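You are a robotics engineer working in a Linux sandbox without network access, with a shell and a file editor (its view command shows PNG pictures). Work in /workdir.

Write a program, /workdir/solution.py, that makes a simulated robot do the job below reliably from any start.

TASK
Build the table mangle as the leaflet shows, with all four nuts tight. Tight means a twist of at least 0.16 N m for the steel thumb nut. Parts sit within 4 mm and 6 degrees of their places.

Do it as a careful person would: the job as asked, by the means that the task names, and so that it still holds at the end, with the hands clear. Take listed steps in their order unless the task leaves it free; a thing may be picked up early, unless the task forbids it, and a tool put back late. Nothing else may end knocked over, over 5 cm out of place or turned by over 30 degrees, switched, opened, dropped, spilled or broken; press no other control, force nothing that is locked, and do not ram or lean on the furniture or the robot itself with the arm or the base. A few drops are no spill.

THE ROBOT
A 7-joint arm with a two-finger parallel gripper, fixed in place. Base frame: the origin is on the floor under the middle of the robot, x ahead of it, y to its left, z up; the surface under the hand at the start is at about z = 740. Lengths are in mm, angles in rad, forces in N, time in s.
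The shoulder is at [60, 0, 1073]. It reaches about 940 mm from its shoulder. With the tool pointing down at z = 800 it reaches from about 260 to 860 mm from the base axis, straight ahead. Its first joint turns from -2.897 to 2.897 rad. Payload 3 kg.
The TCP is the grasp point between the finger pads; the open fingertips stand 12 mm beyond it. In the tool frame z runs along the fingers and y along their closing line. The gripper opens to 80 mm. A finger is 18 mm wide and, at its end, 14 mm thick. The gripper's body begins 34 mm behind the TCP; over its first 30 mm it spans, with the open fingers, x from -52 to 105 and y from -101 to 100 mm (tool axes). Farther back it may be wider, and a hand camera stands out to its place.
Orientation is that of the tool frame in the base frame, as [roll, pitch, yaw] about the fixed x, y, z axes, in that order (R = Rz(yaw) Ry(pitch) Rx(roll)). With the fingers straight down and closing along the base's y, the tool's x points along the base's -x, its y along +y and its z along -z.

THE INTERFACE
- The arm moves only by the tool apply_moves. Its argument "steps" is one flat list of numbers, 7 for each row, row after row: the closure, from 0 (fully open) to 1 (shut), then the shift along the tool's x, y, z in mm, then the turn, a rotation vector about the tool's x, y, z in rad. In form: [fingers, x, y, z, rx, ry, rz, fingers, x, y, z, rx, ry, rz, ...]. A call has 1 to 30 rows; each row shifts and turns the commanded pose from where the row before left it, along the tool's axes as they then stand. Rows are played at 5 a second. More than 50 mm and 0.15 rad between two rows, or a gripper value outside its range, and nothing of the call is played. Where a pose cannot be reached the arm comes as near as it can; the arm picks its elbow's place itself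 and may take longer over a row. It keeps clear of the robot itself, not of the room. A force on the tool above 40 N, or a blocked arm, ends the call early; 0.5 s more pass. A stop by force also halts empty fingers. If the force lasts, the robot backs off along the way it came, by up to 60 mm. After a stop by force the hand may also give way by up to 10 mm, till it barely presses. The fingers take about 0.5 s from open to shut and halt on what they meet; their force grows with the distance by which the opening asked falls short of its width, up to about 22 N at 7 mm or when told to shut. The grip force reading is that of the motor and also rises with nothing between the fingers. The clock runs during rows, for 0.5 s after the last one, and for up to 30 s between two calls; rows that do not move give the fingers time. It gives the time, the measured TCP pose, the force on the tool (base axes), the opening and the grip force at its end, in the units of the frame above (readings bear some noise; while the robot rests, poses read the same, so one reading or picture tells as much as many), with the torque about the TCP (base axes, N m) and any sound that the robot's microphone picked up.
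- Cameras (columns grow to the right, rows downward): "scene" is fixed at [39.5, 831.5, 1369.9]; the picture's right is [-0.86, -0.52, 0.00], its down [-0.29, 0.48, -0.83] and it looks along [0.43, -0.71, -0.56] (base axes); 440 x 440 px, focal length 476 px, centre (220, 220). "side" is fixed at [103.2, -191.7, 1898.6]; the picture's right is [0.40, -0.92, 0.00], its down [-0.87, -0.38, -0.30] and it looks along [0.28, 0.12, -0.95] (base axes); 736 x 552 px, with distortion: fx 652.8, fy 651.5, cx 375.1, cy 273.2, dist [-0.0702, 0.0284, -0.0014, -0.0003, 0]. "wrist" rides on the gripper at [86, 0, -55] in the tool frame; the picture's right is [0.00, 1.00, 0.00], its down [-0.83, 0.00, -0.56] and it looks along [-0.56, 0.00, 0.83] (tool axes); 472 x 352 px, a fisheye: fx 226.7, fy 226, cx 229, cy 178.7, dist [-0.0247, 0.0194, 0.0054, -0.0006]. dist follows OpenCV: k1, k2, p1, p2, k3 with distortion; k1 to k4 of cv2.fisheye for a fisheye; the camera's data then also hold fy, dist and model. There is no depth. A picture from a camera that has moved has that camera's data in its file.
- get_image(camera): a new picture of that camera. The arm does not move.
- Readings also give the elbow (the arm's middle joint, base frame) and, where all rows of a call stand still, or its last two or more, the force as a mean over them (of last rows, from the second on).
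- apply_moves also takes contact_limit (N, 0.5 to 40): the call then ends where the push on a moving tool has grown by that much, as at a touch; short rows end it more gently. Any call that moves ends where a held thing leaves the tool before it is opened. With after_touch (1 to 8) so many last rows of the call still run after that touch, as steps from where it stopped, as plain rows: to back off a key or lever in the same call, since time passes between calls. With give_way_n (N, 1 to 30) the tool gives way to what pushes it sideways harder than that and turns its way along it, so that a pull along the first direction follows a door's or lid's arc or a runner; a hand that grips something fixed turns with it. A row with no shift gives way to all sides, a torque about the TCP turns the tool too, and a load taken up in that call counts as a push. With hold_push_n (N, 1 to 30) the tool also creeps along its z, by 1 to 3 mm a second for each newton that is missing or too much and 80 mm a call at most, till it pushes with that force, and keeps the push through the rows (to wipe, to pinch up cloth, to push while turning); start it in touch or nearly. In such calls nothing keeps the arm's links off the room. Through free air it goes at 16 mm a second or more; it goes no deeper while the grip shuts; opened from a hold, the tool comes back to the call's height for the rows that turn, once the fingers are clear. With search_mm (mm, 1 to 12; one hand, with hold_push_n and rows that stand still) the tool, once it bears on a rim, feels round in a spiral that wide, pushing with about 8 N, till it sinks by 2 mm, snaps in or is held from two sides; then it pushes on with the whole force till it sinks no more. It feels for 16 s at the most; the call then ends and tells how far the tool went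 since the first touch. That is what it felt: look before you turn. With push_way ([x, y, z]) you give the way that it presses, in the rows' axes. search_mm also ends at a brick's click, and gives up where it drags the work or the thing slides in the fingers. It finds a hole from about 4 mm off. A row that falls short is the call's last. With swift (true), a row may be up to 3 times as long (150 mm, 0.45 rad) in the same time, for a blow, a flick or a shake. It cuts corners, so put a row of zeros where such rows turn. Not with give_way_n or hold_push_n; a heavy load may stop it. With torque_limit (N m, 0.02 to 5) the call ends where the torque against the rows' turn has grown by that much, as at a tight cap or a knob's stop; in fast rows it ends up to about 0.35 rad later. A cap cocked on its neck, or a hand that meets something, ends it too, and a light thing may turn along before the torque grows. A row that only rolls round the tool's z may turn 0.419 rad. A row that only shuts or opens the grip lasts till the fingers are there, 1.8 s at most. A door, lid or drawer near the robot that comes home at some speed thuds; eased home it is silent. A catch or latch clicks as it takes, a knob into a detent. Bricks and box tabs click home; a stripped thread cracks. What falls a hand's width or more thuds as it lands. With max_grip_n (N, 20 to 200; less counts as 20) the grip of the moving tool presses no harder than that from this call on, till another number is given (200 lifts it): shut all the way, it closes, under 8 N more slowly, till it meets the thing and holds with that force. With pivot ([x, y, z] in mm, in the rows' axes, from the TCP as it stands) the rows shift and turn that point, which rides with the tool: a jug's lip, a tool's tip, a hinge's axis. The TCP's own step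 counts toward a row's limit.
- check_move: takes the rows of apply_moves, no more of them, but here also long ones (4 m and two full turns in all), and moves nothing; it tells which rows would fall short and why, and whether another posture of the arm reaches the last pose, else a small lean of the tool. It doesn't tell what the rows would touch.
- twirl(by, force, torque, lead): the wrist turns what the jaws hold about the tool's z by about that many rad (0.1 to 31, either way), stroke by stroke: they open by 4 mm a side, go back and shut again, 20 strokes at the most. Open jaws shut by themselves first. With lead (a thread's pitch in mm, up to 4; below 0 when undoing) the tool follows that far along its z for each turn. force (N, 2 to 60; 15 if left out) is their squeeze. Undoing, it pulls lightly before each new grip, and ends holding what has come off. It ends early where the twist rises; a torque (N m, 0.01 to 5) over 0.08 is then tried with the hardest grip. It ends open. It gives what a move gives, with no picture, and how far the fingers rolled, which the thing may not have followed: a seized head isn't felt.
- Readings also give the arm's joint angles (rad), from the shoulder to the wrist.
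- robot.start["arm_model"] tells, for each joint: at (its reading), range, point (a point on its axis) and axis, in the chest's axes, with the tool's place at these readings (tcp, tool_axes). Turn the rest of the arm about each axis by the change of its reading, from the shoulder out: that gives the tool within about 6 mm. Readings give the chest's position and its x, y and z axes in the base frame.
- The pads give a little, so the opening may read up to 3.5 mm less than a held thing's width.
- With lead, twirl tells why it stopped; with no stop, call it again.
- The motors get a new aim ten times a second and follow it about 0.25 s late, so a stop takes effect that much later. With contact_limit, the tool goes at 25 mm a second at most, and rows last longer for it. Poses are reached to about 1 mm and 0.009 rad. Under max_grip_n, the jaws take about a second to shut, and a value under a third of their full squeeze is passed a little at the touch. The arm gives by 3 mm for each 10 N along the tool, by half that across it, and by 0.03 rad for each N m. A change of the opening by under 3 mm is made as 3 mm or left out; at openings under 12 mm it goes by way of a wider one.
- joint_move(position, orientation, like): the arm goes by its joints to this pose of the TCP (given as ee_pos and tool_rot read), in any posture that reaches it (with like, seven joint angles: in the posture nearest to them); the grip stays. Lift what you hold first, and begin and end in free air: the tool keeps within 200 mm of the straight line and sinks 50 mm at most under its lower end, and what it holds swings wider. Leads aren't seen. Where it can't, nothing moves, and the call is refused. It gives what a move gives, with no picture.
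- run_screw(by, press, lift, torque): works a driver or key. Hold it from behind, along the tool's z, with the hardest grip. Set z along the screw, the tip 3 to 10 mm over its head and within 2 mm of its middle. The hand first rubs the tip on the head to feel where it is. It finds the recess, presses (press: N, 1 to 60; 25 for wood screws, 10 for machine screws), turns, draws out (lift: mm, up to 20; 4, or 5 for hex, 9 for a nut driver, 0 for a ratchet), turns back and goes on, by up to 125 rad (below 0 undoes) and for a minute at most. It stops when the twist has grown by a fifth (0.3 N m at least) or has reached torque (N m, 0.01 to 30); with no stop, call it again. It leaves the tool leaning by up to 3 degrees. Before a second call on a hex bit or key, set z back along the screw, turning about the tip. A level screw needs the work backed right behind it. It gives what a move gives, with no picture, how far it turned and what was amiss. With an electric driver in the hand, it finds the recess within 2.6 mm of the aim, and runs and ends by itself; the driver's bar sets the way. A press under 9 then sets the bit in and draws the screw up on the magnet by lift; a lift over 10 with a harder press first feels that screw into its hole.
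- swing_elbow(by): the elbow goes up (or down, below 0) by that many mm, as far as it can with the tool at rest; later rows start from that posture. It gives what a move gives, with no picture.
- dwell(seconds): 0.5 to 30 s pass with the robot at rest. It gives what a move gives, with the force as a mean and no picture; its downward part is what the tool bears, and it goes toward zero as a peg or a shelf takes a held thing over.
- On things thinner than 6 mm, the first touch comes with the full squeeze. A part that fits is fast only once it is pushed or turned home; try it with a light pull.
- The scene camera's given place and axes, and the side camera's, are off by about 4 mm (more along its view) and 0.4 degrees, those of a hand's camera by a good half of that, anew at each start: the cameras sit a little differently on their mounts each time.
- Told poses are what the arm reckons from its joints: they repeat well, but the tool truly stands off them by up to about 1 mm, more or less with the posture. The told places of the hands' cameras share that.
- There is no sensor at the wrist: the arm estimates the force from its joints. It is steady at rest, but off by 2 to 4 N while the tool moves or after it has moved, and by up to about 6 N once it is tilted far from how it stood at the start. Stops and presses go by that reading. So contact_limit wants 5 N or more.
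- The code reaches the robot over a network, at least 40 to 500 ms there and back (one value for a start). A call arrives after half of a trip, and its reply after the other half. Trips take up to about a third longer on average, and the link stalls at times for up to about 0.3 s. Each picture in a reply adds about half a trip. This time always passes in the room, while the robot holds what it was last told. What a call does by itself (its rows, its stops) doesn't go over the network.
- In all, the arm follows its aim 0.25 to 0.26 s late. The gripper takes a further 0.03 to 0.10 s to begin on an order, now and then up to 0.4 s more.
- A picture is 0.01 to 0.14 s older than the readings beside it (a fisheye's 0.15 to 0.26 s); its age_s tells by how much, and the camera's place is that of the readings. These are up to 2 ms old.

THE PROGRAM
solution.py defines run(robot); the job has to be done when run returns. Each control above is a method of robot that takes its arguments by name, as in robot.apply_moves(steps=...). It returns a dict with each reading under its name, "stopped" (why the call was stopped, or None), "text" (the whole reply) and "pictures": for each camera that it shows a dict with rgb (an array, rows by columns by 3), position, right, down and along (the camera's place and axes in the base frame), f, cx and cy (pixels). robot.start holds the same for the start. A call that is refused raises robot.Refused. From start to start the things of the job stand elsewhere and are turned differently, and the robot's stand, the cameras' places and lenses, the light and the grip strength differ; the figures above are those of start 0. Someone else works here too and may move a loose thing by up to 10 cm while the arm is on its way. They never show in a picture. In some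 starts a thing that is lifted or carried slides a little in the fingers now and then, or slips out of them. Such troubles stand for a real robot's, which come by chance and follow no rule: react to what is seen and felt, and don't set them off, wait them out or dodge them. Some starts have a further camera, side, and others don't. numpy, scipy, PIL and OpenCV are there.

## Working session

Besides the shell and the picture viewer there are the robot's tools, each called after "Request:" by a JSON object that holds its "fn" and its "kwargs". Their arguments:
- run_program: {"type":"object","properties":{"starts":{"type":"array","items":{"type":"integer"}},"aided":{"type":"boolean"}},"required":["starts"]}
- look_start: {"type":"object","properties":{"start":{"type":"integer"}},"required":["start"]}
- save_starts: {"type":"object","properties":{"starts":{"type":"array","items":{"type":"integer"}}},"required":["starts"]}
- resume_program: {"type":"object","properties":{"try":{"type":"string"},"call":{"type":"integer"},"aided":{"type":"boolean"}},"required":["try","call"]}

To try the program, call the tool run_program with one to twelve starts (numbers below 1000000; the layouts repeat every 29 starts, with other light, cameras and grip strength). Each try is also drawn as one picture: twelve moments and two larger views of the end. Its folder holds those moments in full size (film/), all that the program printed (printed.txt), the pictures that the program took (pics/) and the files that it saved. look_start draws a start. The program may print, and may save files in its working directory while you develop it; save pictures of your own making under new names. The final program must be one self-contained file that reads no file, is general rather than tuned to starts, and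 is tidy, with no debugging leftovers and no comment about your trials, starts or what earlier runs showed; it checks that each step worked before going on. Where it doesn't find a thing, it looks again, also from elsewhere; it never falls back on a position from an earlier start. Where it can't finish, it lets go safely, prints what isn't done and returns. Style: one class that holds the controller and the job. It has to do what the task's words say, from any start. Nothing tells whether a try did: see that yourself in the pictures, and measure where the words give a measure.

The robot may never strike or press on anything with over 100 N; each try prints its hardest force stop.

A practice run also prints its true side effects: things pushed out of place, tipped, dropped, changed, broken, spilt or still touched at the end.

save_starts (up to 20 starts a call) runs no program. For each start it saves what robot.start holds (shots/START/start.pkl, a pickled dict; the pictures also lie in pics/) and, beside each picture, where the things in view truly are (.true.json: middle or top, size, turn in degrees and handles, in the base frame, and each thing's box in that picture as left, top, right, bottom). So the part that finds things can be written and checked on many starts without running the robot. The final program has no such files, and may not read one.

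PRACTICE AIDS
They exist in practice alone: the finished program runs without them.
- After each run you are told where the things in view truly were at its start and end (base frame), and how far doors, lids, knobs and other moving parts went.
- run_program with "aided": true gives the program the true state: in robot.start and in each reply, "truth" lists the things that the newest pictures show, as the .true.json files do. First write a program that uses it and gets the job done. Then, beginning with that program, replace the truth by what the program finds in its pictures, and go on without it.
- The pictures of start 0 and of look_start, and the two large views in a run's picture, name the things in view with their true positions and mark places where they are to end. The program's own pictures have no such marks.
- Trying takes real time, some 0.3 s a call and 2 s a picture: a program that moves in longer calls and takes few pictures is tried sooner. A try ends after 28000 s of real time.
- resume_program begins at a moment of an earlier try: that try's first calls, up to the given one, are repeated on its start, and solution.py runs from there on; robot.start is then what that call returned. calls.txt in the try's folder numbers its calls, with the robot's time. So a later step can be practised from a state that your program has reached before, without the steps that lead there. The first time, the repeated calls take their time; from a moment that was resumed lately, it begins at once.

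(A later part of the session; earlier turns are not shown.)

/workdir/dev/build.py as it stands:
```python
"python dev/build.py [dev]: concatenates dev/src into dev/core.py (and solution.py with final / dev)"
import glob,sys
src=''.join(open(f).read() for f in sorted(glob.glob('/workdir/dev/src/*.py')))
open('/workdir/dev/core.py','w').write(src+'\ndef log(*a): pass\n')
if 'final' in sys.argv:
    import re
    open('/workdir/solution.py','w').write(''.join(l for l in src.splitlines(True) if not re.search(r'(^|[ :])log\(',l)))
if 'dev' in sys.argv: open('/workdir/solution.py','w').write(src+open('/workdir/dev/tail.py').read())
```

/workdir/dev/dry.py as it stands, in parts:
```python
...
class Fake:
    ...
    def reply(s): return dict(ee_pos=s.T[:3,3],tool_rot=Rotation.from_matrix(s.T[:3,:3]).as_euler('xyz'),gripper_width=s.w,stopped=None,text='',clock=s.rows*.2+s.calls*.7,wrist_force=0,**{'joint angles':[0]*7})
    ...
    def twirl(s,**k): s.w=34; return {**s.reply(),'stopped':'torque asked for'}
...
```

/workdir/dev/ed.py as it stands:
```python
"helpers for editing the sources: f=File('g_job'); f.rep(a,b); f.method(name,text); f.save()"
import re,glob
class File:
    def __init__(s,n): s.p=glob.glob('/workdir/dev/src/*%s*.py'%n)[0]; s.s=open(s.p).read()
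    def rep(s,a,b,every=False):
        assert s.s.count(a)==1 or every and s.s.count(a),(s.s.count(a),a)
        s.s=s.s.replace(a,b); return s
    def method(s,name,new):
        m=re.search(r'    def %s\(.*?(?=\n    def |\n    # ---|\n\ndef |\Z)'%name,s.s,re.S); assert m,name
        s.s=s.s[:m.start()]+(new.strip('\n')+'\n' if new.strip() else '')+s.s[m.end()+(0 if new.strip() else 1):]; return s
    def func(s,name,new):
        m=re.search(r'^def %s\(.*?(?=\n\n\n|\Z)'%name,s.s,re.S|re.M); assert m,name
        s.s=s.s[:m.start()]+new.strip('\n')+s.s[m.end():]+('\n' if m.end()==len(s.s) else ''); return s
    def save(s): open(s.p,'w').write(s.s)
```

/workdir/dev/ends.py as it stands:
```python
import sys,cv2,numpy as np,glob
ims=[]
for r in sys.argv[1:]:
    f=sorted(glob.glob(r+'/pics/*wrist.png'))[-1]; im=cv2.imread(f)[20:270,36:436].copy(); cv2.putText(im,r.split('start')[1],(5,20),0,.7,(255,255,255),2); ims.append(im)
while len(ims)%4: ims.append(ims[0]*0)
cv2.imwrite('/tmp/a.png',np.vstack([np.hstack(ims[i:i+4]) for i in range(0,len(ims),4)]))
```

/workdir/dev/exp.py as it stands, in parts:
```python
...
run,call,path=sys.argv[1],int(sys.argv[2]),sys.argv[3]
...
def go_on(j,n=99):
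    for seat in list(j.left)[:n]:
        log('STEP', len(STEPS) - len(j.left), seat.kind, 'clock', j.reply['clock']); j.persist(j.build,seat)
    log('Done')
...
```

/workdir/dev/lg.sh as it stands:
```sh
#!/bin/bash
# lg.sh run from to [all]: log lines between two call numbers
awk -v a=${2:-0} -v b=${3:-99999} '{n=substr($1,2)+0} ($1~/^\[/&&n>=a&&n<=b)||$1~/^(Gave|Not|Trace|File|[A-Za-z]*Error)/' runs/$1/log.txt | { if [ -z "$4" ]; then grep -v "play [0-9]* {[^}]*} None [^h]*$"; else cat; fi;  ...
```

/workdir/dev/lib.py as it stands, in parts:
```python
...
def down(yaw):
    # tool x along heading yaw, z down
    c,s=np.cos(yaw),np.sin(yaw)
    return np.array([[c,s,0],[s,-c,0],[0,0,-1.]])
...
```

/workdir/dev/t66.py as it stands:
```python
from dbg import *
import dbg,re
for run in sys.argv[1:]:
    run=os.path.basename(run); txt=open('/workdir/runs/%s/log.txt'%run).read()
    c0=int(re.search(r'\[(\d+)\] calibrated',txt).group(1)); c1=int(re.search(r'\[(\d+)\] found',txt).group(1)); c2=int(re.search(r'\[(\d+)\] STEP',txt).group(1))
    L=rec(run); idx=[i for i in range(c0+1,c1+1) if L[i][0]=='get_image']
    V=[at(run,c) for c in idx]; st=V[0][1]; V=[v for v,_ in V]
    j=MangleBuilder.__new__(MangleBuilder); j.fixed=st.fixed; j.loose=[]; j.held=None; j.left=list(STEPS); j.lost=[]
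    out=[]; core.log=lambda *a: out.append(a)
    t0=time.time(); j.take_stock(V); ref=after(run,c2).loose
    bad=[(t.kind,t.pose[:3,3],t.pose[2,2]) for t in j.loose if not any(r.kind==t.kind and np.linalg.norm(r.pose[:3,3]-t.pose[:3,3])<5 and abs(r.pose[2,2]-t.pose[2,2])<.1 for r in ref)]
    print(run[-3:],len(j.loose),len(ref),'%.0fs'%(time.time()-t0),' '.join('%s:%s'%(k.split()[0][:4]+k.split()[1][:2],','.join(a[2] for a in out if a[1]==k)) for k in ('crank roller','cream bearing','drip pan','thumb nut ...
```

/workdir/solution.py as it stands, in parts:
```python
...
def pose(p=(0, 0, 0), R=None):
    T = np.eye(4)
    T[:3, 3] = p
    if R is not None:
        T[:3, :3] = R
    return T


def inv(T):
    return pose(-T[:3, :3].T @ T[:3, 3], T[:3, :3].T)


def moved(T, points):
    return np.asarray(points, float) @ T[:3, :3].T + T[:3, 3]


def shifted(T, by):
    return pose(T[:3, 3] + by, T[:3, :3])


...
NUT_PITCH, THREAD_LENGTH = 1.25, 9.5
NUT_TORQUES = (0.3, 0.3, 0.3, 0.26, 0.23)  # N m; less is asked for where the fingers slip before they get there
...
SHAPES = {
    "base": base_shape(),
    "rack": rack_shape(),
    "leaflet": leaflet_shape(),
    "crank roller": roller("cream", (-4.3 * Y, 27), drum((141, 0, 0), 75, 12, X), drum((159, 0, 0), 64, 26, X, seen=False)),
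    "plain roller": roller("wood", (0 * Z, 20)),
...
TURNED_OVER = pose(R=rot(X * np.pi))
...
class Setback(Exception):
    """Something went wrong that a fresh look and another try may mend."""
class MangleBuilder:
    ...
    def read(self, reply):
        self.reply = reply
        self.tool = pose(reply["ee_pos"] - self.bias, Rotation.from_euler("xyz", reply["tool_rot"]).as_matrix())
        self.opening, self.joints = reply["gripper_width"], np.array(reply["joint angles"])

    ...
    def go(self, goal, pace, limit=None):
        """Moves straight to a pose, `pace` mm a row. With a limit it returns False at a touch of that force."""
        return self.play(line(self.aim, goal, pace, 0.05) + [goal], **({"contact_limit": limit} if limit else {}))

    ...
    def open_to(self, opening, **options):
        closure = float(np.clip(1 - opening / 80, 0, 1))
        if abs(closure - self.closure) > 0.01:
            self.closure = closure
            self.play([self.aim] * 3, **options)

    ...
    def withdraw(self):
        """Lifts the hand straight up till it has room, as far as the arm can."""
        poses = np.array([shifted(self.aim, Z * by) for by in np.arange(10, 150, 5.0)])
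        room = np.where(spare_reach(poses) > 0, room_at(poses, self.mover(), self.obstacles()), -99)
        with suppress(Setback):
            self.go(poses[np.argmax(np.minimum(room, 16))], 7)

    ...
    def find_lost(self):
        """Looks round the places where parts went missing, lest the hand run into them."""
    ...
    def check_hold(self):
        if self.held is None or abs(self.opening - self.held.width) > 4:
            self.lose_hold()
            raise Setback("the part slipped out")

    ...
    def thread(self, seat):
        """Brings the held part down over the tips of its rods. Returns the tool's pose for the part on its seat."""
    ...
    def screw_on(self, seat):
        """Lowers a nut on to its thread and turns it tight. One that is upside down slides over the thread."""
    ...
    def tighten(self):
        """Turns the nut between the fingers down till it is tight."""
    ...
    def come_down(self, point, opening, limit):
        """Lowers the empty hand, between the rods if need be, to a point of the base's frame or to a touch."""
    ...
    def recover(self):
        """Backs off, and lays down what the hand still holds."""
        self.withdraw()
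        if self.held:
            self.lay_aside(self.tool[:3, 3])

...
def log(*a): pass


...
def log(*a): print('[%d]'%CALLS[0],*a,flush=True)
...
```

```bash
cd /workdir; cat /tmp/t66.txt; dev/lg.sh 044_start477 0 470 | cut -c1-140 | grep -v "ways\| slid \| base \|unwound" | head -120
```

```text
Traceback (most recent call last):
  File "/workdir/dev/t66.py", line 12, in <module>
    print(run[-3:],len(j.loose),len(ref),'%.0fs'%(time.time()-t0),' '.join('%s:%s'%(k.split()[0][:4]+k.split()[1][:2],','.join(a[2] for a in out if a[1]==k)) for k in ('crank roller','cream bearing','drip pan','thumb nut','brass bridge','feed board')),bad,flush=True); dbg._REC.clear()
                                                                  ~~~~~~~~^^^^^^^^^^^^^^^^^^^^^^^^^^^^^^^^^^^^^^^^^^^^^^^^^^^^^^^^^^^^^^^^^^^^^^^^^^^^^^^^^^^^^^^^^^^^^^^^^^^^^^^^^^^^^^^^^^^^^^^^^^^^^^^^^^^^^^^^^^^^^^^^^^^^^^^^^^^^^^^^^^^^^^^^^^^^^^^^^
  File "/workdir/dev/t66.py", line 12, in <genexpr>
    print(run[-3:],len(j.loose),len(ref),'%.0fs'%(time.time()-t0),' '.join('%s:%s'%(k.split()[0][:4]+k.split()[1][:2],','.join(a[2] for a in out if a[1]==k)) for k in ('crank roller','cream bearing','drip pan','thumb nut','brass bridge','feed board')),bad,flush=True); dbg._REC.clear()
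                                                                                                                      ~~~~~~~~^^^^^^^^^^^^^^^^^^^^^^^^^^^^^^
TypeError: sequence item 0: expected str instance, numpy.float64 found
[3] hold 0.49 n52 [0. -0. 0.6] [0. 0. -0.]
[5] play 11 L8 row 9: TOUCH [521. 260.6 918.1] [0.8 -0.2 5.8] 25.1 [0.4, -0.6, 0.3]
[6] feel row 3: it sank and bears again, or is held from two sides [-2.9 -0.3 -8.8] [-3.4, -0.3, -8.5]
[7] play 9 L8 row 6: TOUCH [517.2 260.4 909.1] [-0.1 0.1 5.3] 25.1 [0.7, -0.9, 0.6]
[7] caught True 8.779721711241677
[8] twirl None [519. 260.6 907.3] 39.4 ['fingers rolled: 16.93']
[9] twirl None [518.5 260.3 906.4] 36.2 ['fingers rolled: 18.85']
[10] twirl None [519.3 261. 908.3] 37.3 ['fingers rolled: 18.85']
[11] twirl None [519. 260.6 909.3] 37.3 ['fingers rolled: 18.85']
[12] twirl None [519.3 260.5 909.1] 36.2 ['fingers rolled: 18.85']
[12] SETBACK the nut does not come tight
[13] STEP 15 thumb nut clock 1435.8
[13] TAKE thumb nut [-105.6 -178.2 8.4] w 25.7 40 lean 0 cost 0.0
[18] hover 0.84 0.57 [0. 0.2 0. ]
[26] hold 0.54 n50 [-0. 0.1 -0.6] [0. -0. -0.]
[28] play 11 L8 row 10: TOUCH [520.8 261.1 915.9] [0.4 0.1 4.5] 23.8 [0.7, -0.6, 1.1]
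[29] feel row 3: it sank and bears again, or is held from two sides [-0.3 -0.9 0. ] [-0.6, -1.1, 0.1]
[31] hold 0.54 n51 [0. 0.1 -0.2] [0. -0. -0.]
[34] play 10 L8 row 9: TOUCH [520.2 260.7 915.8] [-0.1 -0.3 4.5] 23.8 [0.4, -1.5, 2.0]
[35] feel row 3: it sank and bears again, or is held from two sides [0.2 -1.3 0.1] [0.1, -1.4, 0.1]
[37] hold 0.57 n51 [0. 0.1 -0.1] [0. -0. -0.]
[39] play 10 L8 row 9: TOUCH [520.3 260.3 916. ] [-0. -0.4 4.8] 23.8 [0.7, -0.5, 2.0]
[40] feel row 3: it sank and bears again, or is held from two sides [-0.5 -1.4 -0. ] [-0.4, -1.3, 0.1]
[41] setback in install
[41] SETBACK the thumb nut does not go on its rods
[45] LAY thumb nut [-30. 200. 9.4] [0. 0. 1.]
[49] TAKE thumb nut [-84.8 -501.2 8.3] w 25.7 40 lean 0 cost 0.0
[53] hover 0.87 0.54 [-0.4 -1.1 0. ]
[63] hold 0.56 n51 [0. 0.2 -0.5] [0. -0. -0.]
[67] play 11 L8 row 9: TOUCH [520.7 260.5 916.5] [0.2 -0.4 4.5] 23.8 [1.2, -0.9, 0.0]
[68] feel row 3: it sank and bears again, or is held from two sides [0.1 -1.8 -0.1] [-0.1, -1.3, 0.1]
[70] hold 0.60 n51 [0. 0. -0.1] [-0. 0. -0.]
[72] play 10 L8 row 7: TOUCH [520.9 260.8 916.5] [0.4 -0.3 4.7] 23.8 [0.9, -0.4, 1.0]
[73] feel row 3: it sank and bears again, or is held from two sides [-0.3 -1.7 -0. ] [-0.5, -1.3, 0.1]
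[75] hold 0.61 n51 [0. -0.1 -0. ] [-0. 0. -0.]
[77] play 11 L8 row 10: TOUCH [520.6 261. 916.4] [-0.1 -0.1 4.5] 23.8 [1.1, -1.0, 1.2]
[78] feel row 3: it sank and bears again, or is held from two sides [0.6 -1.3 -0. ] [0.5, -1.3, 0.0]
[79] setback in install
[79] SETBACK the thumb nut does not go on its rods
[83] LAY thumb nut [-110. 160. 8.8] [0. 0. 1.]
[87] TAKE thumb nut [-110. 160. 8.8] w 25.7 40 lean 0 cost 0.4
[91] hover 0.90 0.58 [-0.7 0.7 0.1]
[99] hold 0.53 n51 [0. -0.2 -0.6] [-0. -0. -0.]
[103] play 11 L8 row 7: TOUCH [519.6 261. 916.8] [-0.5 -0.4 5. ] 23.8 [0.3, -1.0, 0.6]
[104] feel row 3: it sank and bears again, or is held from two sides [-1.3 -1.4 0.2] [-0.9, -1.3, 0.0]
[106] hold 0.54 n50 [0. -0.1 -0.1] [-0. 0. 0.]
[110] play 10 L8 row 7: TOUCH [519.4 260.9 917. ] [-0.3 -0.5 5.3] 23.8 [0.8, -1.3, 0.1]
[111] feel row 3: it sank and bears again, or is held from two sides [-0.9 -1.9 -0.1] [-0.6, -1.3, 0.0]
[113] hold 0.52 n50 [0. -0. -0.1] [-0. 0. 0.]
[117] play 10 L8 row 7: TOUCH [520. 261.2 918.5] [0.1 -0.4 6.9] 23.8 [0.2, -0.1, 1.1]
[118] feel row 3: it sank and bears again, or is held from two sides [-1.4 -1.7 -1.7] [-1.7, -1.4, -1.6]
[119] setback in install
[119] SETBACK the thumb nut does not go on its rods
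[123] LAY thumb nut [-110. 160. 8.9] [0. 0. 1.]
[128] TAKE thumb nut [-110. 160. 8.8] w 25.7 40 lean 0 cost 0.4
[132] hover 0.92 0.60 [0. 0.6 0.1]
[141] hold 0.55 n51 [0. -0.2 -0.3] [-0. -0. -0.]
[143] play 10 L8 row 7: TOUCH [520.4 260.9 917.6] [0.2 -0.4 5.8] 23.8 [0.3, -0.5, 0.7]
[144] feel row 3: it sank and bears again, or is held from two sides [-0.8 -1.8 -1.3] [-0.8, -1.3, 0.1]
[146] hold 0.57 n51 [0. 0.1 -0.2] [-0. 0. 0.]
[148] play 10 L8 row 8: TOUCH [520.4 261.1 916.6] [0. 0. 5.] 23.8 [1.4, 0.1, 2.8]
[149] feel row 3: it sank and bears again, or is held from two sides [-0.8 -1.3 -0.2] [-0.8, -1.3, 0.1]
[151] hold 0.57 n51 [-0. 0. -0.1] [-0. 0. -0.]
[155] play 11 L8 row 8: TOUCH [520.2 260.7 916.2] [-0. -0.4 4.7] 23.8 [-0.3, -0.1, 1.1]
[156] feel row 3: it sank and bears again, or is held from two sides [-0.7 -1.7 0. ] [-0.8, -1.4, 0.1]
[157] setback in install
[157] SETBACK the thumb nut does not go on its rods
[161] LAY thumb nut [-110. 160. 9.1] [0. 0. 1.]
[165] TAKE thumb nut [-110. 160. 8.8] w 25.7 40 lean 0 cost 0.4
[169] hover 0.91 0.59 [0.3 0.2 0.1]
[179] hold 0.55 n50 [0. -0.1 -0.4] [-0. 0. -0.]
[181] play 11 L8 row 8: TOUCH [520. 260.9 916.4] [-0.1 -0.2 4.5] 23.8 [0.4, -0.3, 0.5]
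[182] feel row 3: it sank and bears again, or is held from two sides [-0.5 -1.4 -0.1] [-0.5, -1.4, 0.1]
[184] hold 0.54 n50 [0. -0. -0.1] [-0. 0. -0.]
[186] play 11 L8 row 10: TOUCH [520.3 260.9 916.6] [0.4 -0.2 4.8] 23.8 [0.7, -0.5, 1.2]
[187] feel row 3: it sank and bears again, or is held from two sides [-0.2 -1.3 -0.1] [-0.6, -1.3, 0.0]
[189] hold 0.54 n50 [-0. 0. 0.] [-0. 0. -0.]
[191] play 10 L8 row 7: TOUCH [520.2 260.7 916.8] [0.1 -0.5 5. ] 23.8 [0.7, -2.4, 0.0]
[192] feel row 3: it sank and bears again, or is held from two sides [-0.5 -1.8 -0.2] [-0.7, -1.4, 0.0]
[193] setback in install
[193] SETBACK the thumb nut does not go on its rods
[197] LAY thumb nut [-110. 160. 8.8] [0. 0. 1.]
[201] TAKE thumb nut [-110. 160. 8.8] w 25.7 40 lean 0 cost 0.4
[205] hover 0.94 0.62 [-0.1 0.9 0.1]
[213] hold 0.57 n53 [-0. 0.1 -0.2] [-0. -0. 0.]
[215] play 11 L8 row 10: TOUCH [519.6 260.9 916.9] [-0.1 -0.2 4.8] 25.4 [0.5, 0.1, 1.4]
[216] feel row 3: it sank and bears again, or is held from two sides [-0.2 -1.1 0. ] [-0.3, -1.2, -0.2]
[218] hold 0.58 n53 [0. 0.2 -0.5] [-0. -0. 0.]
[222] play 11 L8 row 8: TOUCH [519.9 260.8 916.2] [0.2 0. 4.7] 25.4 [0.6, -0.4, 0.9]
[223] feel row 3: it sank and bears again, or is held from two sides [-0.5 -1.2 -0.1] [-0.7, -1.3, -0.2]
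[225] hold 0.58 n53 [0. 0. -0.1] [-0. 0. -0.]
[229] play 10 L8 row 9: TOUCH [519.6 260.7 916.3] [-0.1 0.1 4.9] 25.4 [1.1, 0.5, 1.6]
[230] feel row 3: it sank and bears again, or is held from two sides [-0.1 -1. -0.4] [-0.2, -1.4, -0.2]
[231] setback in install
[231] SETBACK the thumb nut does not go on its rods
[235] LAY thumb nut [-110. 160. 9.1] [0. 0. 1.]
[241] TAKE thumb nut [-110. 160. 8.8] w 25.7 40 lean 0 cost 0.4
[245] hover 0.92 0.61 [-1.1 -0.2 0.1]
[253] hold 0.55 n52 [0. 0. -0.2] [-0. -0. 0.]
[257] play 11 L8 row 9: TOUCH [519.8 261.1 917. ] [-0.3 0. 5.1] 25.4 [0.0, -1.9, -0.5]
[258] feel row 3: it sank and bears again, or is held from two sides [-1. -1. -0.7] [-0.8, -1.0, -0.5]
[260] hold 0.58 n53 [0. 0.1 -0.6] [-0. -0. 0.]
[262] play 10 L8 row 9: TOUCH [520.1 260.6 916.3] [0. -0.5 5. ] 25.1 [1.4, 0.0, 1.5]
[263] feel row 3: it sank and bears again, or is held from two sides [-0. 0.2 -2.3] [0.0, 0.4, -2.2]
[264] play 17 L8 row 7: TOUCH [520. 261.2 914. ] [0. 0. 11.2] 23.8 [1.1, 0.0, 0.9]
[264] caught True 14.678939090861377
[265] twirl None [519.2 259.7 913.7] 37.5 ['fingers rolled: 20.071']
[266] twirl None [520. 260.3 913.6] 37.8 ['fingers rolled: 18.85']
[267] twirl None [520.5 260.7 911.9] 36.7 ['fingers rolled: 18.85']
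[268] twirl None [519.9 260.5 910.5] 37.8 ['fingers rolled: 18.85']
[269] twirl None [519.8 260.2 910.5] 37.8 ['fingers rolled: 18.85']
[269] setback in install
[274] seat 0.66 first 0.30 rest 0.66 n39 [0. -0.3 16.6] 0.2 deg match 0.0
[277] seat 0.70 first 0.27 rest 0.70 n105 [-1. 0.5 16.8] 0.2 deg match 0.7
[280] seat 0.68 first 0.44 rest 0.68 n171 [-0.9 -0.2 16.4] 0.1 deg match 0.8
[286] twirl None [520.4 260.7 920.7] 40.0 ['fingers rolled: 17.628']
[287] twirl None [520.6 259.2 922.9] 39.7 ['fingers rolled: 15.708']
[288] twirl None [520.1 259.7 924.1] 37.5 ['fingers rolled: 15.708']
[289] twirl None [520.2 260.5 926.8] 37.5 ['fingers rolled: 15.708']
[290] twirl the grip shut on nothing [520.3 259.3 928.8] 0.0 ['fingers rolled: 9.425']
```

```bash
cd /workdir; dev/lg.sh 044_start477 290 470 | cut -c1-140 | grep -v "ways\| slid \| base \|unwound\| hold " | head -70; python dev/ends.py runs/044*
```

```text
[290] twirl the grip shut on nothing [520.3 259.3 928.8] 0.0 ['fingers rolled: 9.425']
[290] SETBACK the nut does not come tight
[296] seat 0.58 first 0.51 rest 0.57 n58 [0.1 -0.4 5.5] 0.5 deg match -0.3
[299] seat 0.48 first 0.38 rest 0.41 n123 [0.2 -1. 6. ] 0.1 deg match 0.5
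[302] seat 0.46 first 0.39 rest 0.33 n189 [0.3 -0.9 5.9] 0.0 deg match -0.1
[308] twirl None [519.5 259.9 907.4] 38.3 ['heard: thud', 'fingers rolled: 17.628']
[309] twirl None [519.4 260.1 907.8] 36.2 ['fingers rolled: 15.708']
[310] twirl None [520. 258.9 908.3] 36.2 ['fingers rolled: 15.708']
[311] twirl None [519.5 259.9 908.3] 36.2 ['fingers rolled: 15.708']
[312] twirl None [520.1 259.1 908.7] 36.2 ['fingers rolled: 18.675']
[312] SETBACK the nut does not come tight
[321] seat 0.51 first 0.51 rest 0.36 n52 [0. -0.6 -2.8] 0.1 deg match 0.3
[321] STEP 16 thumb nut clock 3020.2
[321] TAKE thumb nut [-30. 200. 8.8] w 25.7 40 lean 0 cost 1.2
[326] hover 0.87 0.65 [-0.7 0.8 0.1]
[337] play 10 L8 row 7: TOUCH [571.6 260.9 918.6] [-0.2 0.3 7.5] 23.8 [0.1, -0.4, 1.2]
[338] feel row 3: it sank and bears again, or is held from two sides [-1. -0.4 -9.2] [-0.8, -0.7, -9.1]
[339] play 11 L8 row 7: TOUCH [570.9 260.4 909.4] [0. 0. 6.8] 23.8 [1.9, -1.0, 0.7]
[339] caught True 10.30379706547933
[340] twirl None [571.8 260.7 905.3] 37.8 ['fingers rolled: 20.071']
[341] twirl the twist at the wrist rose to the torque asked for [572.1 260.7 900.3] 37.8 ['fingers rolled: 17.698']
[341] nut height 1.203797065479307
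[346] seat 0.59 first 0.59 rest 0.45 n54 [0.2 0.1 1.3] 0.1 deg match 0.2
[346] STEP 17 thumb nut clock 3204.7
[346] TAKE thumb nut [89.3 -196.9 8.5] w 25.7 40 lean 0 cost 2.7
[351] hover 0.93 0.61 [-0.2 0.6 0. ]
[365] play 14 L8 row 5: TOUCH [520.5 40.1 908.8] [0.2 -0.3 6.1] 25.4 [1.0, -0.5, 1.4]
[365] caught True 9.559701959575364
[366] twirl None [519.7 40.2 904.7] 39.4 ['fingers rolled: 20.42']
[367] twirl the twist at the wrist rose to the torque asked for [519.3 40. 901.7] 39.7 ['fingers rolled: 17.68']
[367] nut height 2.459701959575341
[372] seat 0.66 first 0.66 rest 0.45 n60 [0. -0.4 1.9] 0.0 deg match 0.3
[372] STEP 18 thumb nut clock 3388.2
[396] found thumb nut 0.98 False [631.9 205.3 747.7] [0. 0. 1.]
[396] TAKE thumb nut [85.7 55.1 8.5] w 25.7 40 lean 15 cost 4.0
[401] hover 0.61 0.53 [0. -1.2 0. ]
[411] LAY thumb nut [130. 0. 8.8] [0. 0. 1.]
[416] TAKE thumb nut [130. 0. 8.8] w 25.7 40 lean 0 cost 0.0
[420] hover 0.97 0.66 [1.1 0.8 0. ]
[431] play 14 L8 row 11: TOUCH [572.9 39.9 909.5] [0.3 -0.3 6. ] 23.8 [1.3, -2.2, 0.5]
[431] caught True 9.463456810438288
[432] twirl None [572.2 40.8 905.5] 37.8 ['fingers rolled: 17.453']
[433] twirl None [571.9 40.2 900.9] 37.8 ['fingers rolled: 18.85']
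[434] twirl the twist at the wrist rose to the torque asked for [571.8 40.4 901.8] 37.8 ['fingers rolled: 2.985']
[434] nut height 1.7634568104383561
[439] seat 0.67 first 0.67 rest 0.40 n53 [0.1 -0.2 1.7] 0.0 deg match 0.8
[439] STEP 19 feed board clock 3693.2
[439] TAKE feed board [-179. -103.7 7.4] w 48.0 62 lean 0 cost 1.9
[444] hover 1.27 0.91 [-0.2 -0.3 0. ]
[470] seat 0.84 first 0.84 rest 0.33 n207 [-0.5 -0.6 1.4] 1.8 deg match 0.8
[470] Done
```

View /workdir/runs/044_start477/film.png

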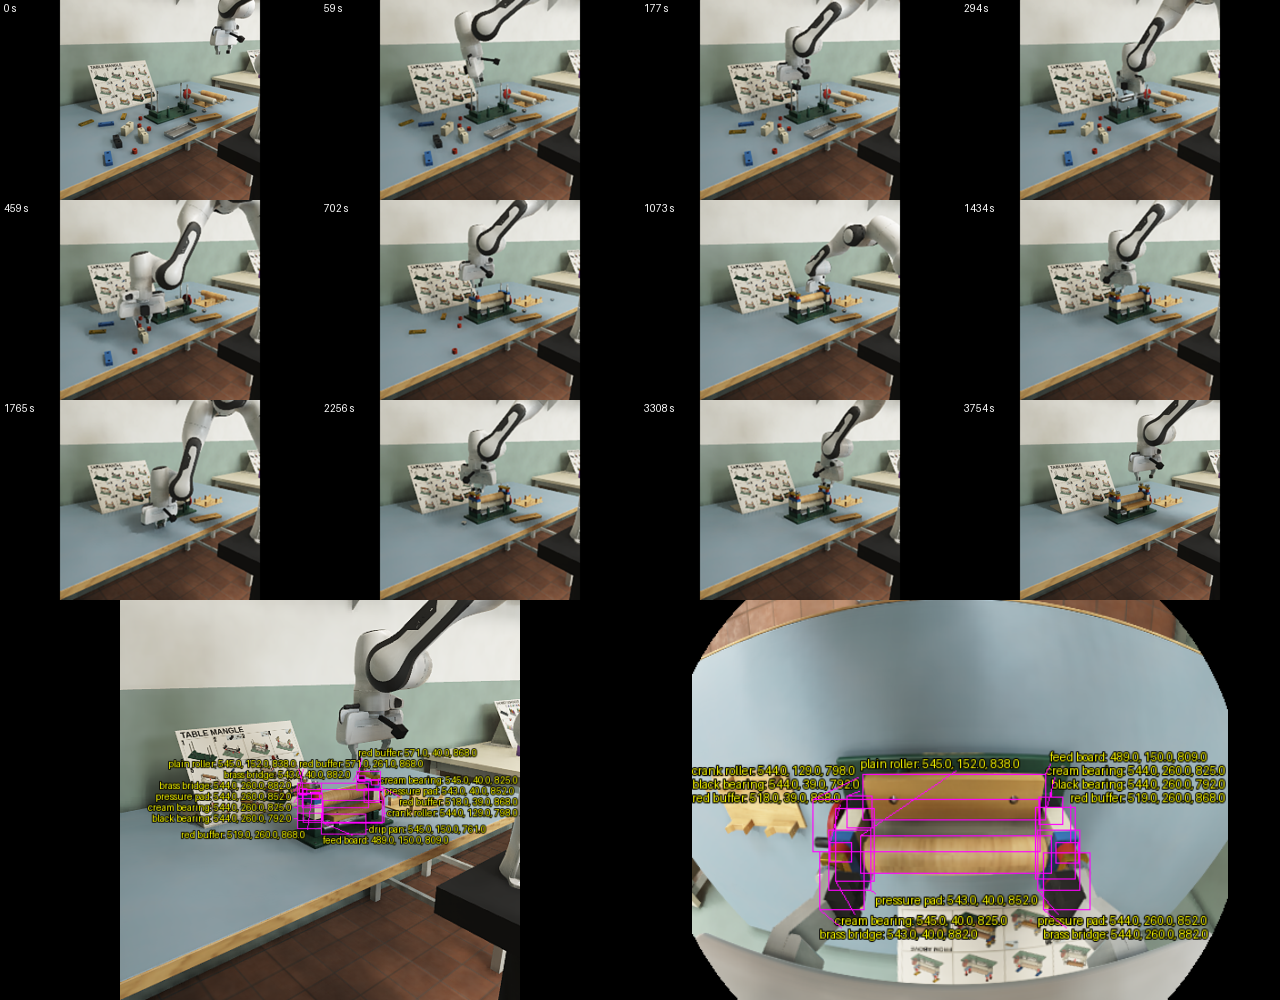

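```bash
cd /workdir; cat > /tmp/e.py <<'E'
import sys; sys.path.insert(0,'/workdir/dev')
from ed import File
f=File('d_detect')
f.rep('''    log('   ways', kind, T[2, 2].round(1), len(chosen), *['%.1f' % (one.count * (one.score - 0.35)) for one in fits]) if kind == 'thumb nut' else 0
''','')
f.save()
f=File('g_job')
f.method('screw_on','''    def screw_on(self, seat):
        goal = self.thread(seat)
        self.go(shifted(goal, Z * (THREAD_LENGTH - 1)), 0.7, 8)
        self.check_hold()
        self.held = None
        if not self.tighten():
            self.pull_off(seat)
        log('  nut height', self.tool[2, 3] - goal[2, 3])
''')
f.method('tighten','''    def tighten(self):
        """Turns the nut between the fingers down. Returns whether it came tight."""
        for torque in NUT_TORQUES:
            self.read(self.robot.twirl(by=22, force=15, torque=torque, lead=NUT_PITCH))
            log('twirl', self.reply['stopped'], self.tool[:3, 3], self.opening, [l for l in self.reply['text'].split('\\n') if 'rolled' in l or 'heard' in l])
            self.aim, self.closure = self.tool, 1 - self.opening / 80
            if "torque asked for" in (self.reply["stopped"] or ""):
                return True
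        return False

    def pull_off(self, seat):
        """Pulls lightly at a nut that does not come tight. One that comes off is taken to be upside down."""
        self.withdraw()
        self.reach_nut(self.base @ seat.pose)
        self.open_to(0, max_grip_n=200)
        nut = Record(kind=seat.kind, pose=inv(self.tool) @ self.base @ seat.pose @ TURNED_OVER, width=self.opening, opening=40)
        if self.go(shifted(self.aim, 35 * Z), 1.5, 10) and self.opening > 20:
            self.held = nut
            raise Setback("the nut does not catch its thread")
        self.open_to(36)
''')
f.method('tighten_at','''    def reach_nut(self, T):
        """Brings the open fingers down round the nut at T."""
        if not self.come_down(moved(inv(self.base), T[:3, 3]) + SHAPES["thumb nut"].grip + Z, 36, 10):
            raise Setback("the fingers met something at a nut")

    def tighten_at(self, T):
        self.reach_nut(T)
        if not self.tighten():
            raise Setback("a nut does not come tight")
        self.withdraw()
''')
f.save()
E
python /tmp/e.py; cat > dev/x_a.py <<'E'
def experiment(j):
    seat=j.left[0]; j.held=None
    try: j.pull_off(seat)
    except Setback as s: log('SETBACK',s, j.held is not None); j.recover()
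    # now take it again and turn it over
    nuts=[t for t in j.loose if t.kind=='thumb nut']; log('NUTS',[(t.pose[:3,3],t.pose[2,2]) for t in nuts], j.lost)
    j.find_lost()
    j.loose=[t for t in j.loose if t.kind!='thumb nut' or t.pose[2,2]<0.9]+[Record(kind='rack',pose=pose((3000,0,0)),checked=True)]*0
    log('kept',[(t.kind,t.pose[2,2]) for t in j.loose])
    j.missing_real=j.missing
    j.missing=lambda kind: j.missing_real(kind)-3*(kind=='thumb nut')
    go_on(j,1)
E
python dev/exp.py 042_start477 528 dev/x_a.py 517; sed -n '/def come_down/,/def press_down/p' solution.py; sed -i "s/out.append(a)$/out.append(a) if a[0]=='found' else 0/" dev/t66.py; (python dev/t66.py runs/042* > /tmp/t66.txt 2>&1 &)
```

```text
    def come_down(self, point, opening, limit):
        """Lowers the empty hand, between the rods if need be, to a point of the base's frame or to a touch."""
        self.open_to(opening)
        above = self.over_base(*point[:2], max(point[2], ROD_TOP) + 30, 180)
        if not self.travel(above):
            raise Setback("no way to the mangle")
        self.settle(above)
        return self.go(self.over_base(*point, 180), 2.5, limit)

    def press_down(self, seat):
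```

```bash
cd /workdir; sed -i 's/j.held=None$/j.held=None; j.closure=1-j.opening\/80/' dev/x_a.py; python dev/exp.py 042_start477 528 dev/x_a.py 517; tail -14 solution.py | head -3
```

```text
        log('STEP', len(STEPS) - len(j.left), seat.kind, 'clock', j.reply['clock']); j.persist(j.build,seat)
    log('Done')
def experiment(j):
```

Request:
{"fn": "resume_program", "kwargs": {"try": "042_start477", "call": 528}}

```text
start 477: the program ran to its end; ended at 1734 s after 71 calls; force stops 0; side effects: none; picture: runs/045_start477/film.png
truly, at the start (base frame, mm): black bearing middle [685.0, 187.0, 752.0], turned -92.0 degrees; black bearing middle [426.0, 546.0, 752.0], turned 75.0 degrees; cream bearing middle [389.0, 442.0, 760.0], turned 74.0 degrees; cream bearing middle [490.0, 461.0, 760.0], turned 30.0 degrees; pressure pad middle [343.0, 626.0, 747.0], turned -110.0 degrees; pressure pad middle [629.0, 503.0, 747.0], turned 158.0 degrees; brass bridge middle [668.0, 382.0, 745.0], turned 52.0 degrees; brass bridge middle [712.0, 574.0, 745.0], turned -165.0 degrees; red buffer middle [321.0, 527.0, 749.0], turned -92.0 degrees; red buffer middle [578.0, 330.0, 749.0], turned 57.0 degrees; red buffer middle [502.0, 386.0, 749.0], turned 57.0 degrees; red buffer middle [445.0, 370.0, 749.0], turned 86.0 degrees; crank roller middle [556.0, -126.0, 784.0], turned -90.0 degrees; plain roller middle [534.0, -236.0, 784.0], turned -90.0 degrees; drip pan middle [337.0, 263.0, 749.0], turned -87.0 degrees; feed board middle [364.0, 47.0, 747.0], turned 77.0 degrees
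truly, at the end (base frame, mm): black bearing middle [544.0, 39.0, 792.0], turned -90.0 degrees; black bearing middle [544.0, 260.0, 792.0], turned -90.0 degrees; cream bearing middle [545.0, 40.0, 825.0], turned -90.0 degrees; cream bearing middle [544.0, 261.0, 825.0], turned -90.0 degrees; pressure pad middle [543.0, 40.0, 852.0], turned 90.0 degrees; pressure pad middle [543.0, 261.0, 852.0], turned 90.0 degrees; brass bridge middle [543.0, 40.0, 882.0], turned -90.0 degrees; brass bridge middle [543.0, 260.0, 882.0], turned 89.0 degrees; red buffer middle [570.0, 260.0, 868.0], turned -175.0 degrees; red buffer middle [571.0, 40.0, 868.0], turned 80.0 degrees; red buffer middle [518.0, 39.0, 868.0], turned -22.0 degrees; red buffer middle [518.0, 261.0, 868.0], turned 22.0 degrees; crank roller middle [544.0, 129.0, 798.0], turned 180.0 degrees; plain roller middle [544.0, 151.0, 838.0], turned 0.0 degrees; drip pan middle [545.0, 150.0, 761.0], turned -90.0 degrees; feed board middle [364.0, 47.0, 747.0], turned 77.0 degrees
calls | 71 | real 282 cpu 25 | [71] Done
```

```bash
cd /workdir; cat /tmp/t66.txt | cut -c1-260; dev/lg.sh 045_start477 0 470 | cut -c1-160 | grep -v " slid \| base \|unwound"
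```

```text
467 20 20 27s cranro:1.19 creabe:1.19,1.06 drippa:1.03 thumnu:1.09,1.08,1.06,1.07 brasbr:1.30,1.31 feedbo:1.32 []
473 20 20 38s cranro:1.18 creabe:1.16,1.10 drippa:1.08 thumnu:1.15,1.12,1.12,1.02 brasbr:1.30,1.22 feedbo:1.31 []
475 20 20 28s cranro:1.17 creabe:1.26,1.04 drippa:1.16 thumnu:1.07,1.06,1.12,1.06 brasbr:1.33,1.35 feedbo:1.30 []
476 20 20 23s cranro:1.18 creabe:1.22,1.07 drippa:1.14 thumnu:1.21,1.20,1.14,1.16 brasbr:1.39,1.30 feedbo:1.37 []
477 20 20 48s cranro:1.07 creabe:1.08,1.08 drippa:1.05 thumnu:1.09,1.06,0.92,0.83 brasbr:1.18,1.14 feedbo:1.20 []
478 20 20 41s cranro:1.13 creabe:1.05,1.02 drippa:0.88 thumnu:1.12,1.07,1.11,1.02 brasbr:1.30,1.25 feedbo:1.20 []
480 20 20 30s cranro:1.15 creabe:1.19,1.17 drippa:1.05 thumnu:1.16,1.14,1.07,1.02 brasbr:1.23,1.27 feedbo:1.21 []
481 18 19 80s cranro:0.97 creabe:0.85 drippa:1.06 thumnu:1.06,0.93,0.92,0.86 brasbr:1.03,1.01 feedbo:1.01 []
482 20 20 21s cranro:1.19 creabe:1.13,1.16 drippa:1.16 thumnu:1.18,1.20,1.20,1.13 brasbr:1.33,1.34 feedbo:1.30 []
483 20 20 24s cranro:1.21 creabe:1.20,1.21 drippa:1.13 thumnu:1.25,1.18,1.18,1.14 brasbr:1.34,1.32 feedbo:1.33 []
485 20 20 32s cranro:1.20 creabe:1.15,1.12 drippa:0.96 thumnu:1.06,1.10,1.05,1.05 brasbr:1.28,1.24 feedbo:1.29 []
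486 20 20 32s cranro:1.13 creabe:1.21,0.96 drippa:1.05 thumnu:1.15,1.16,1.14,0.91 brasbr:1.28,1.30 feedbo:1.31 []
[11] SETBACK the nut does not catch its thread True
[15] LAY thumb nut [-110. 100. 8.8] [0. 0. -1.]
[20] NUTS [(array([634.3, -46.7, 747.7]), np.float64(0.9999999999999999)), (array([458.8, -350.2, 747.5]), np.float64(0.9999999999999999)), (array([439.5, -27.1
[20] kept [('feed board', np.float64(1.0)), ('thumb nut', np.float64(-1.0))]
[20] STEP 15 thumb nut clock 1475.5
[20] CLEAR thumb nut 44 True
[20] TAKE thumb nut [-110. 100. 8.8] w 25.7 40 lean 46 cost 6.9
[24] hover 1.04 0.74 [-2.6 -0.9 0. ]
[32] LAY thumb nut [-170. 100. 15.5] [-0.7 -0.6 -0.3]
[34] play 9 L10 row 9: TOUCH [379.3 245.1 768.4] [-0.3 -0.7 3.3] 23.2 [1.5, -1.0, -0.2]
[46] found thumb nut 0.88 False [437.6 -24.1 748.1] [0. 0. 1.]
[46] TAKE thumb nut [-107.6 -175.2 9. ] w 25.7 40 lean 0 cost 0.0
[51] hover 0.93 0.62 [1.4 -2.7 0.1]
[59] hold 0.50 n50 [0. -0.1 -0.4] [-0. 0. -0.]
[61] play 10 L8 row 6: TOUCH [520.7 261.4 919.3] [0.3 0.6 7.2] 23.8 [0.1, -0.9, 0.7]
[62] feel row 3: it sank and bears again, or is held from two sides [-1.3 -1. -9.7] [-1.5, -1.2, -9.3]
[64] twirl None [519.5 260.2 906.3] 37.8 ['fingers rolled: 16.93']
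[65] twirl None [519.4 260.5 901.9] 37.8 ['fingers rolled: 18.85']
[66] twirl the twist at the wrist rose to the torque asked for [519.5 260.2 901.3] 37.8 ['fingers rolled: 2.182']
[66] nut height 1.2446120058044698
[71] seat 0.71 first 0.71 rest 0.47 n60 [0.4 -0.5 1.1] 0.1 deg match 0.4
[71] Done
```

```bash
cd /workdir; cp -r dev/src dev/bak/src046; python dev/build.py final; python -c "import ast;ast.parse(open('solution.py').read());print('ok')"; grep -n "log" solution.py; python -m pyflakes solution.py 2>&1 | head; wc solution.py; awk 'length>135{print FILENAME": "FNR": "length}' solution.py; sed -n 1,215p solution.py
```

```text
ok
534:    """Red and blue against green, and the brightness, all as logarithms."""
535:    r, g, b = np.moveaxis(np.log(rgb + 6), -1, 0)
640:    top = cv2.morphologyEx(view.colours["table"].astype(np.uint8), cv2.MORPH_OPEN, np.ones((9, 9)))
python3.13: No module named pyflakes
 1882 12496 97236 solution.py
solution.py: 765: 142
"""Builds the table mangle of the leaflet. Lengths are in mm, angles in rad, poses are 4x4 matrices."""
import itertools
from contextlib import suppress
from functools import lru_cache
from types import SimpleNamespace as Record

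import cv2
import numpy as np
from scipy.sparse import csgraph, csr_matrix
from scipy.spatial import ConvexHull
from scipy.spatial.transform import Rotation

TABLE = 740.0
DEG = np.pi / 180
X, Y, Z = np.eye(3)


# ---------------------------------------------------------------- poses

def unit(v):
    v = np.asarray(v, float)
    return v / (np.linalg.norm(v, axis=-1, keepdims=True) + 1e-12)


def batches(items, size):
    return [items[i:i + size] for i in range(0, len(items), size)]


def wrap(angle):
    return (angle + np.pi) % (2 * np.pi) - np.pi


def rot(vector):
    return Rotation.from_rotvec(vector).as_matrix()


def rotvec(R):
    return Rotation.from_matrix(R).as_rotvec()


def pose(p=(0, 0, 0), R=None):
    T = np.eye(4)
    T[:3, 3] = p
    if R is not None:
        T[:3, :3] = R
    return T


def inv(T):
    return pose(-T[:3, :3].T @ T[:3, 3], T[:3, :3].T)


def moved(T, points):
    return np.asarray(points, float) @ T[:3, :3].T + T[:3, 3]


def shifted(T, by):
    return pose(T[:3, 3] + by, T[:3, :3])


def nudged(T, step):
    """T shifted and turned in its own axes."""
    return T @ pose(step[:3], rot(step[3:]))


def heading(T):
    return np.arctan2(T[1, 0], T[0, 0])


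def pointing_down(direction):
    """The orientation of a vertical tool whose x, the camera's side, has this heading."""
    return rot(Z * direction) @ np.diag([1.0, -1.0, -1.0])


def between(A, B, share):
    return pose(A[:3, 3] + share * (B[:3, 3] - A[:3, 3]), A[:3, :3] @ rot(share * rotvec(A[:3, :3].T @ B[:3, :3])))


def gap_between(A, B):
    """Distance and angle between two poses."""
    return np.linalg.norm(A[:3, 3] - B[:3, 3]), np.linalg.norm(rotvec(A[:3, :3].T @ B[:3, :3]))


# ---------------------------------------------------------------- shapes

def box(x, y, z, fillet=0.0, seen=True, turn=None):
    """A box from its three spans. An unseen solid has no edges worth looking for."""
    spans = np.array([x, y, z], float)
    return Record(centre=spans.mean(1), half=np.ptp(spans, axis=1) / 2, R=np.eye(3) if turn is None else turn,
                  round=False, fillet=fillet, seen=seen)


def drum(centre, diameter, length, axis=Z, seen=True):
    R = np.eye(3) if axis[2] else rot(np.cross(Z, axis) * np.pi / 2)
    return Record(centre=np.array(centre, float), half=np.array([diameter, diameter, length]) / 2, R=R,
                  round=True, fillet=0.0, seen=seen)


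def bundle(solids):
    return Record(centre=np.array([s.centre for s in solids]), half=np.array([s.half for s in solids]),
                  R=np.array([s.R for s in solids]), round=np.array([s.round for s in solids]))


def solids_at(solids, T):
    return Record(centre=moved(T, solids.centre), half=solids.half, R=T[:3, :3] @ solids.R, round=solids.round)


def joined(bundles):
    return Record(**{key: np.concatenate([getattr(b, key) for b in bundles]) for key in ("centre", "half", "R", "round")})


def inside(solids, points):
    local = np.abs(np.einsum("psi,sij->psj", points[:, None] - solids.centre, solids.R))
    radius = np.hypot(local[..., 0], local[..., 1])
    return ((local < solids.half).all(2) & (~solids.round | (radius < solids.half[:, 0]))).any(1)


def hidden(solids, eye, points, grow):
    """Which points the solids, grown by a margin, hide from the eye."""
    half = np.maximum(solids.half + grow, 0.1)
    start = np.einsum("si,sij->sj", eye - solids.centre, solids.R)
    ray = np.einsum("pi,sij->psj", points - eye, solids.R) + 1e-9
    low, high = (-half - start) / ray, (half - start) / ray
    enter, leave = np.minimum(low, high).max(2), np.maximum(low, high).min(2)
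    a = (ray[..., :2] ** 2).sum(2)
    middle = -(ray[..., :2] * start[:, :2]).sum(2) / a
    chord = middle ** 2 - ((start[:, :2] ** 2).sum(1) - half[:, 0] ** 2) / a
    chord = np.where(solids.round, np.sign(chord) * np.sqrt(np.abs(chord)), np.inf)
    return (np.maximum(np.maximum(enter, middle - chord), 0) < np.minimum(np.minimum(leave, middle + chord), 1)).any(1)


def ring(count):
    angle = (np.arange(count) + 0.5) * 2 * np.pi / count
    return np.c_[np.cos(angle), np.sin(angle), 0 * angle]


CORNERS = np.array(list(itertools.product((-1.0, 1.0), repeat=3)))
RIMS = np.array([out + end * Z for out in ring(16) for end in (-1, 1)])


def edge_samples(solid, spacing):
    """Rows of: point, tangent, the normals of the two faces, their widths, and the radius of the rounding."""
    half, rows = solid.half, []

    def along(length):
        count = max(2, int(2 * length / spacing)) if length > 0.1 else 0
        return ((np.arange(count) + 0.5) / max(count, 1) * 2 - 1) * length

    if solid.round:
        for end, out in itertools.product((-1, 1), ring(max(12, int(2 * np.pi * half[0] / spacing)))):
            rows.append((out * half[0] + end * half[2] * Z, np.cross(Z, out), out, end * Z, 2 * half[2], 2 * half[0], 0))
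        for side, z in itertools.product((-1, 1), along(half[2])):
            rows.append((z * Z, side * Z, 0 * Z, 0 * Z, 0, 0, half[0]))
    else:
        core, axes = half - solid.fillet, np.eye(3)
        for i, one, other in itertools.product(range(3), (-1, 1), (-1, 1)):
            j, k = (i + 1) % 3, (i + 2) % 3
            a, b = one * axes[j], other * axes[k]
            rows += [(s * axes[i] + a * core[j] + b * core[k], axes[i], a, b, 2 * half[k], 2 * half[j], solid.fillet)
                     for s in along(core[i])]
    return [np.r_[solid.centre + solid.R @ p, solid.R @ t, solid.R @ a, solid.R @ b, rest] for p, t, a, b, *rest in rows]


def make_shape(solids, holes=(), spacing=3.0, **facts):
    """Solids with their visible edges. A hole is (x, y, bottom, top, diameter) and runs along z."""
    whole = bundle(solids)
    rows = np.array([row for s in solids if s.seen for row in edge_samples(s, spacing)]).reshape(-1, 15)
    point, a, b, radius = rows[:, :3], rows[:, 6:9], rows[:, 9:12], rows[:, 14:]
    corner = point + radius * (a + b)
    buried = np.any([inside(whole, corner + 0.3 * way) for way in (a + b, a - b, b - a)], axis=0)
    rows = list(rows[~buried | ~a.any(1)])
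    for (x, y, bottom, top, diameter), out in itertools.product(holes, ring(16)):
        for z, face in ((bottom, -Z), (top, Z)):
            rows.append(np.r_[(x, y, z) + out * diameter / 2, np.cross(Z, out), face, face, 99, 99, 0])
    hull = np.concatenate([s.centre + ((RIMS if s.round else CORNERS) * s.half) @ s.R.T for s in solids])
    return Record(solids=whole, edges=np.array(rows), hull=hull, **facts)


def separation(a, b):
    """A lower bound on the distance between boxes, pair by pair; a and b are (centre, half, R)."""
    R = np.swapaxes(a[2], -1, -2) @ b[2]
    t = np.einsum("ni,nij->nj", b[0] - a[0], a[2])
    size, ha, hb = np.abs(R), a[1], b[1]
    faces_a = np.abs(t) - ha - np.einsum("nij,nj->ni", size, hb)
    faces_b = np.abs(np.einsum("ni,nij->nj", t, R)) - hb - np.einsum("nij,ni->nj", size, ha)
    one, two = [1, 2, 0], [2, 0, 1]
    across = (np.abs(t[:, two, None] * R[:, one] - t[:, one, None] * R[:, two])
              - ha[:, one, None] * size[:, two] - ha[:, two, None] * size[:, one]
              - hb[:, None, one] * size[:, :, two] - hb[:, None, two] * size[:, :, one])
    length = np.sqrt(np.maximum(1 - R ** 2, 1e-9))
    across = np.where(length > 0.05, across / length, -np.inf)
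    return np.maximum(np.maximum(faces_a.max(1), faces_b.max(1)), across.max((1, 2)))


def clearance(mover, poses, fixed, enough=30.0):
    """For each pose, how far the mover's solids stay from the fixed ones, counted up to `enough`."""
    poses = np.asarray(poses).reshape(-1, 4, 4)
    if len(poses) > 300:
        return np.concatenate([clearance(mover, some, fixed, enough) for some in batches(poses, 300)])
    centre = np.einsum("pij,sj->psi", poses[:, :3, :3], mover.centre) + poses[:, None, :3, 3]
    R = poses[:, None, :3, :3] @ mover.R
    reach = np.einsum("psij,sj->psi", np.abs(R), mover.half)
    extent = np.einsum("fij,fj->fi", np.abs(fixed.R), fixed.half)
    p, s, f = np.nonzero((np.abs(centre[:, :, None] - fixed.centre) < reach[:, :, None] + extent + enough).all(3))
    least = np.full(len(poses), enough)
    if len(p):
        np.minimum.at(least, p, separation((centre[p, s], mover.half[s], R[p, s]), (fixed.centre[f], fixed.half[f], fixed.R[f])))
    return least


# ---------------------------------------------------------------- the kit and the hand
# A part's frame has its origin in the middle, x along its length and z up as it is built in. The base's frame has
# its origin on the table amid the four rods, with the pegs on the -x side and the crank on the -y side.

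ROD_X, ROD_Y, ROD_TOP = 26.0, 110.0, 165.0
```

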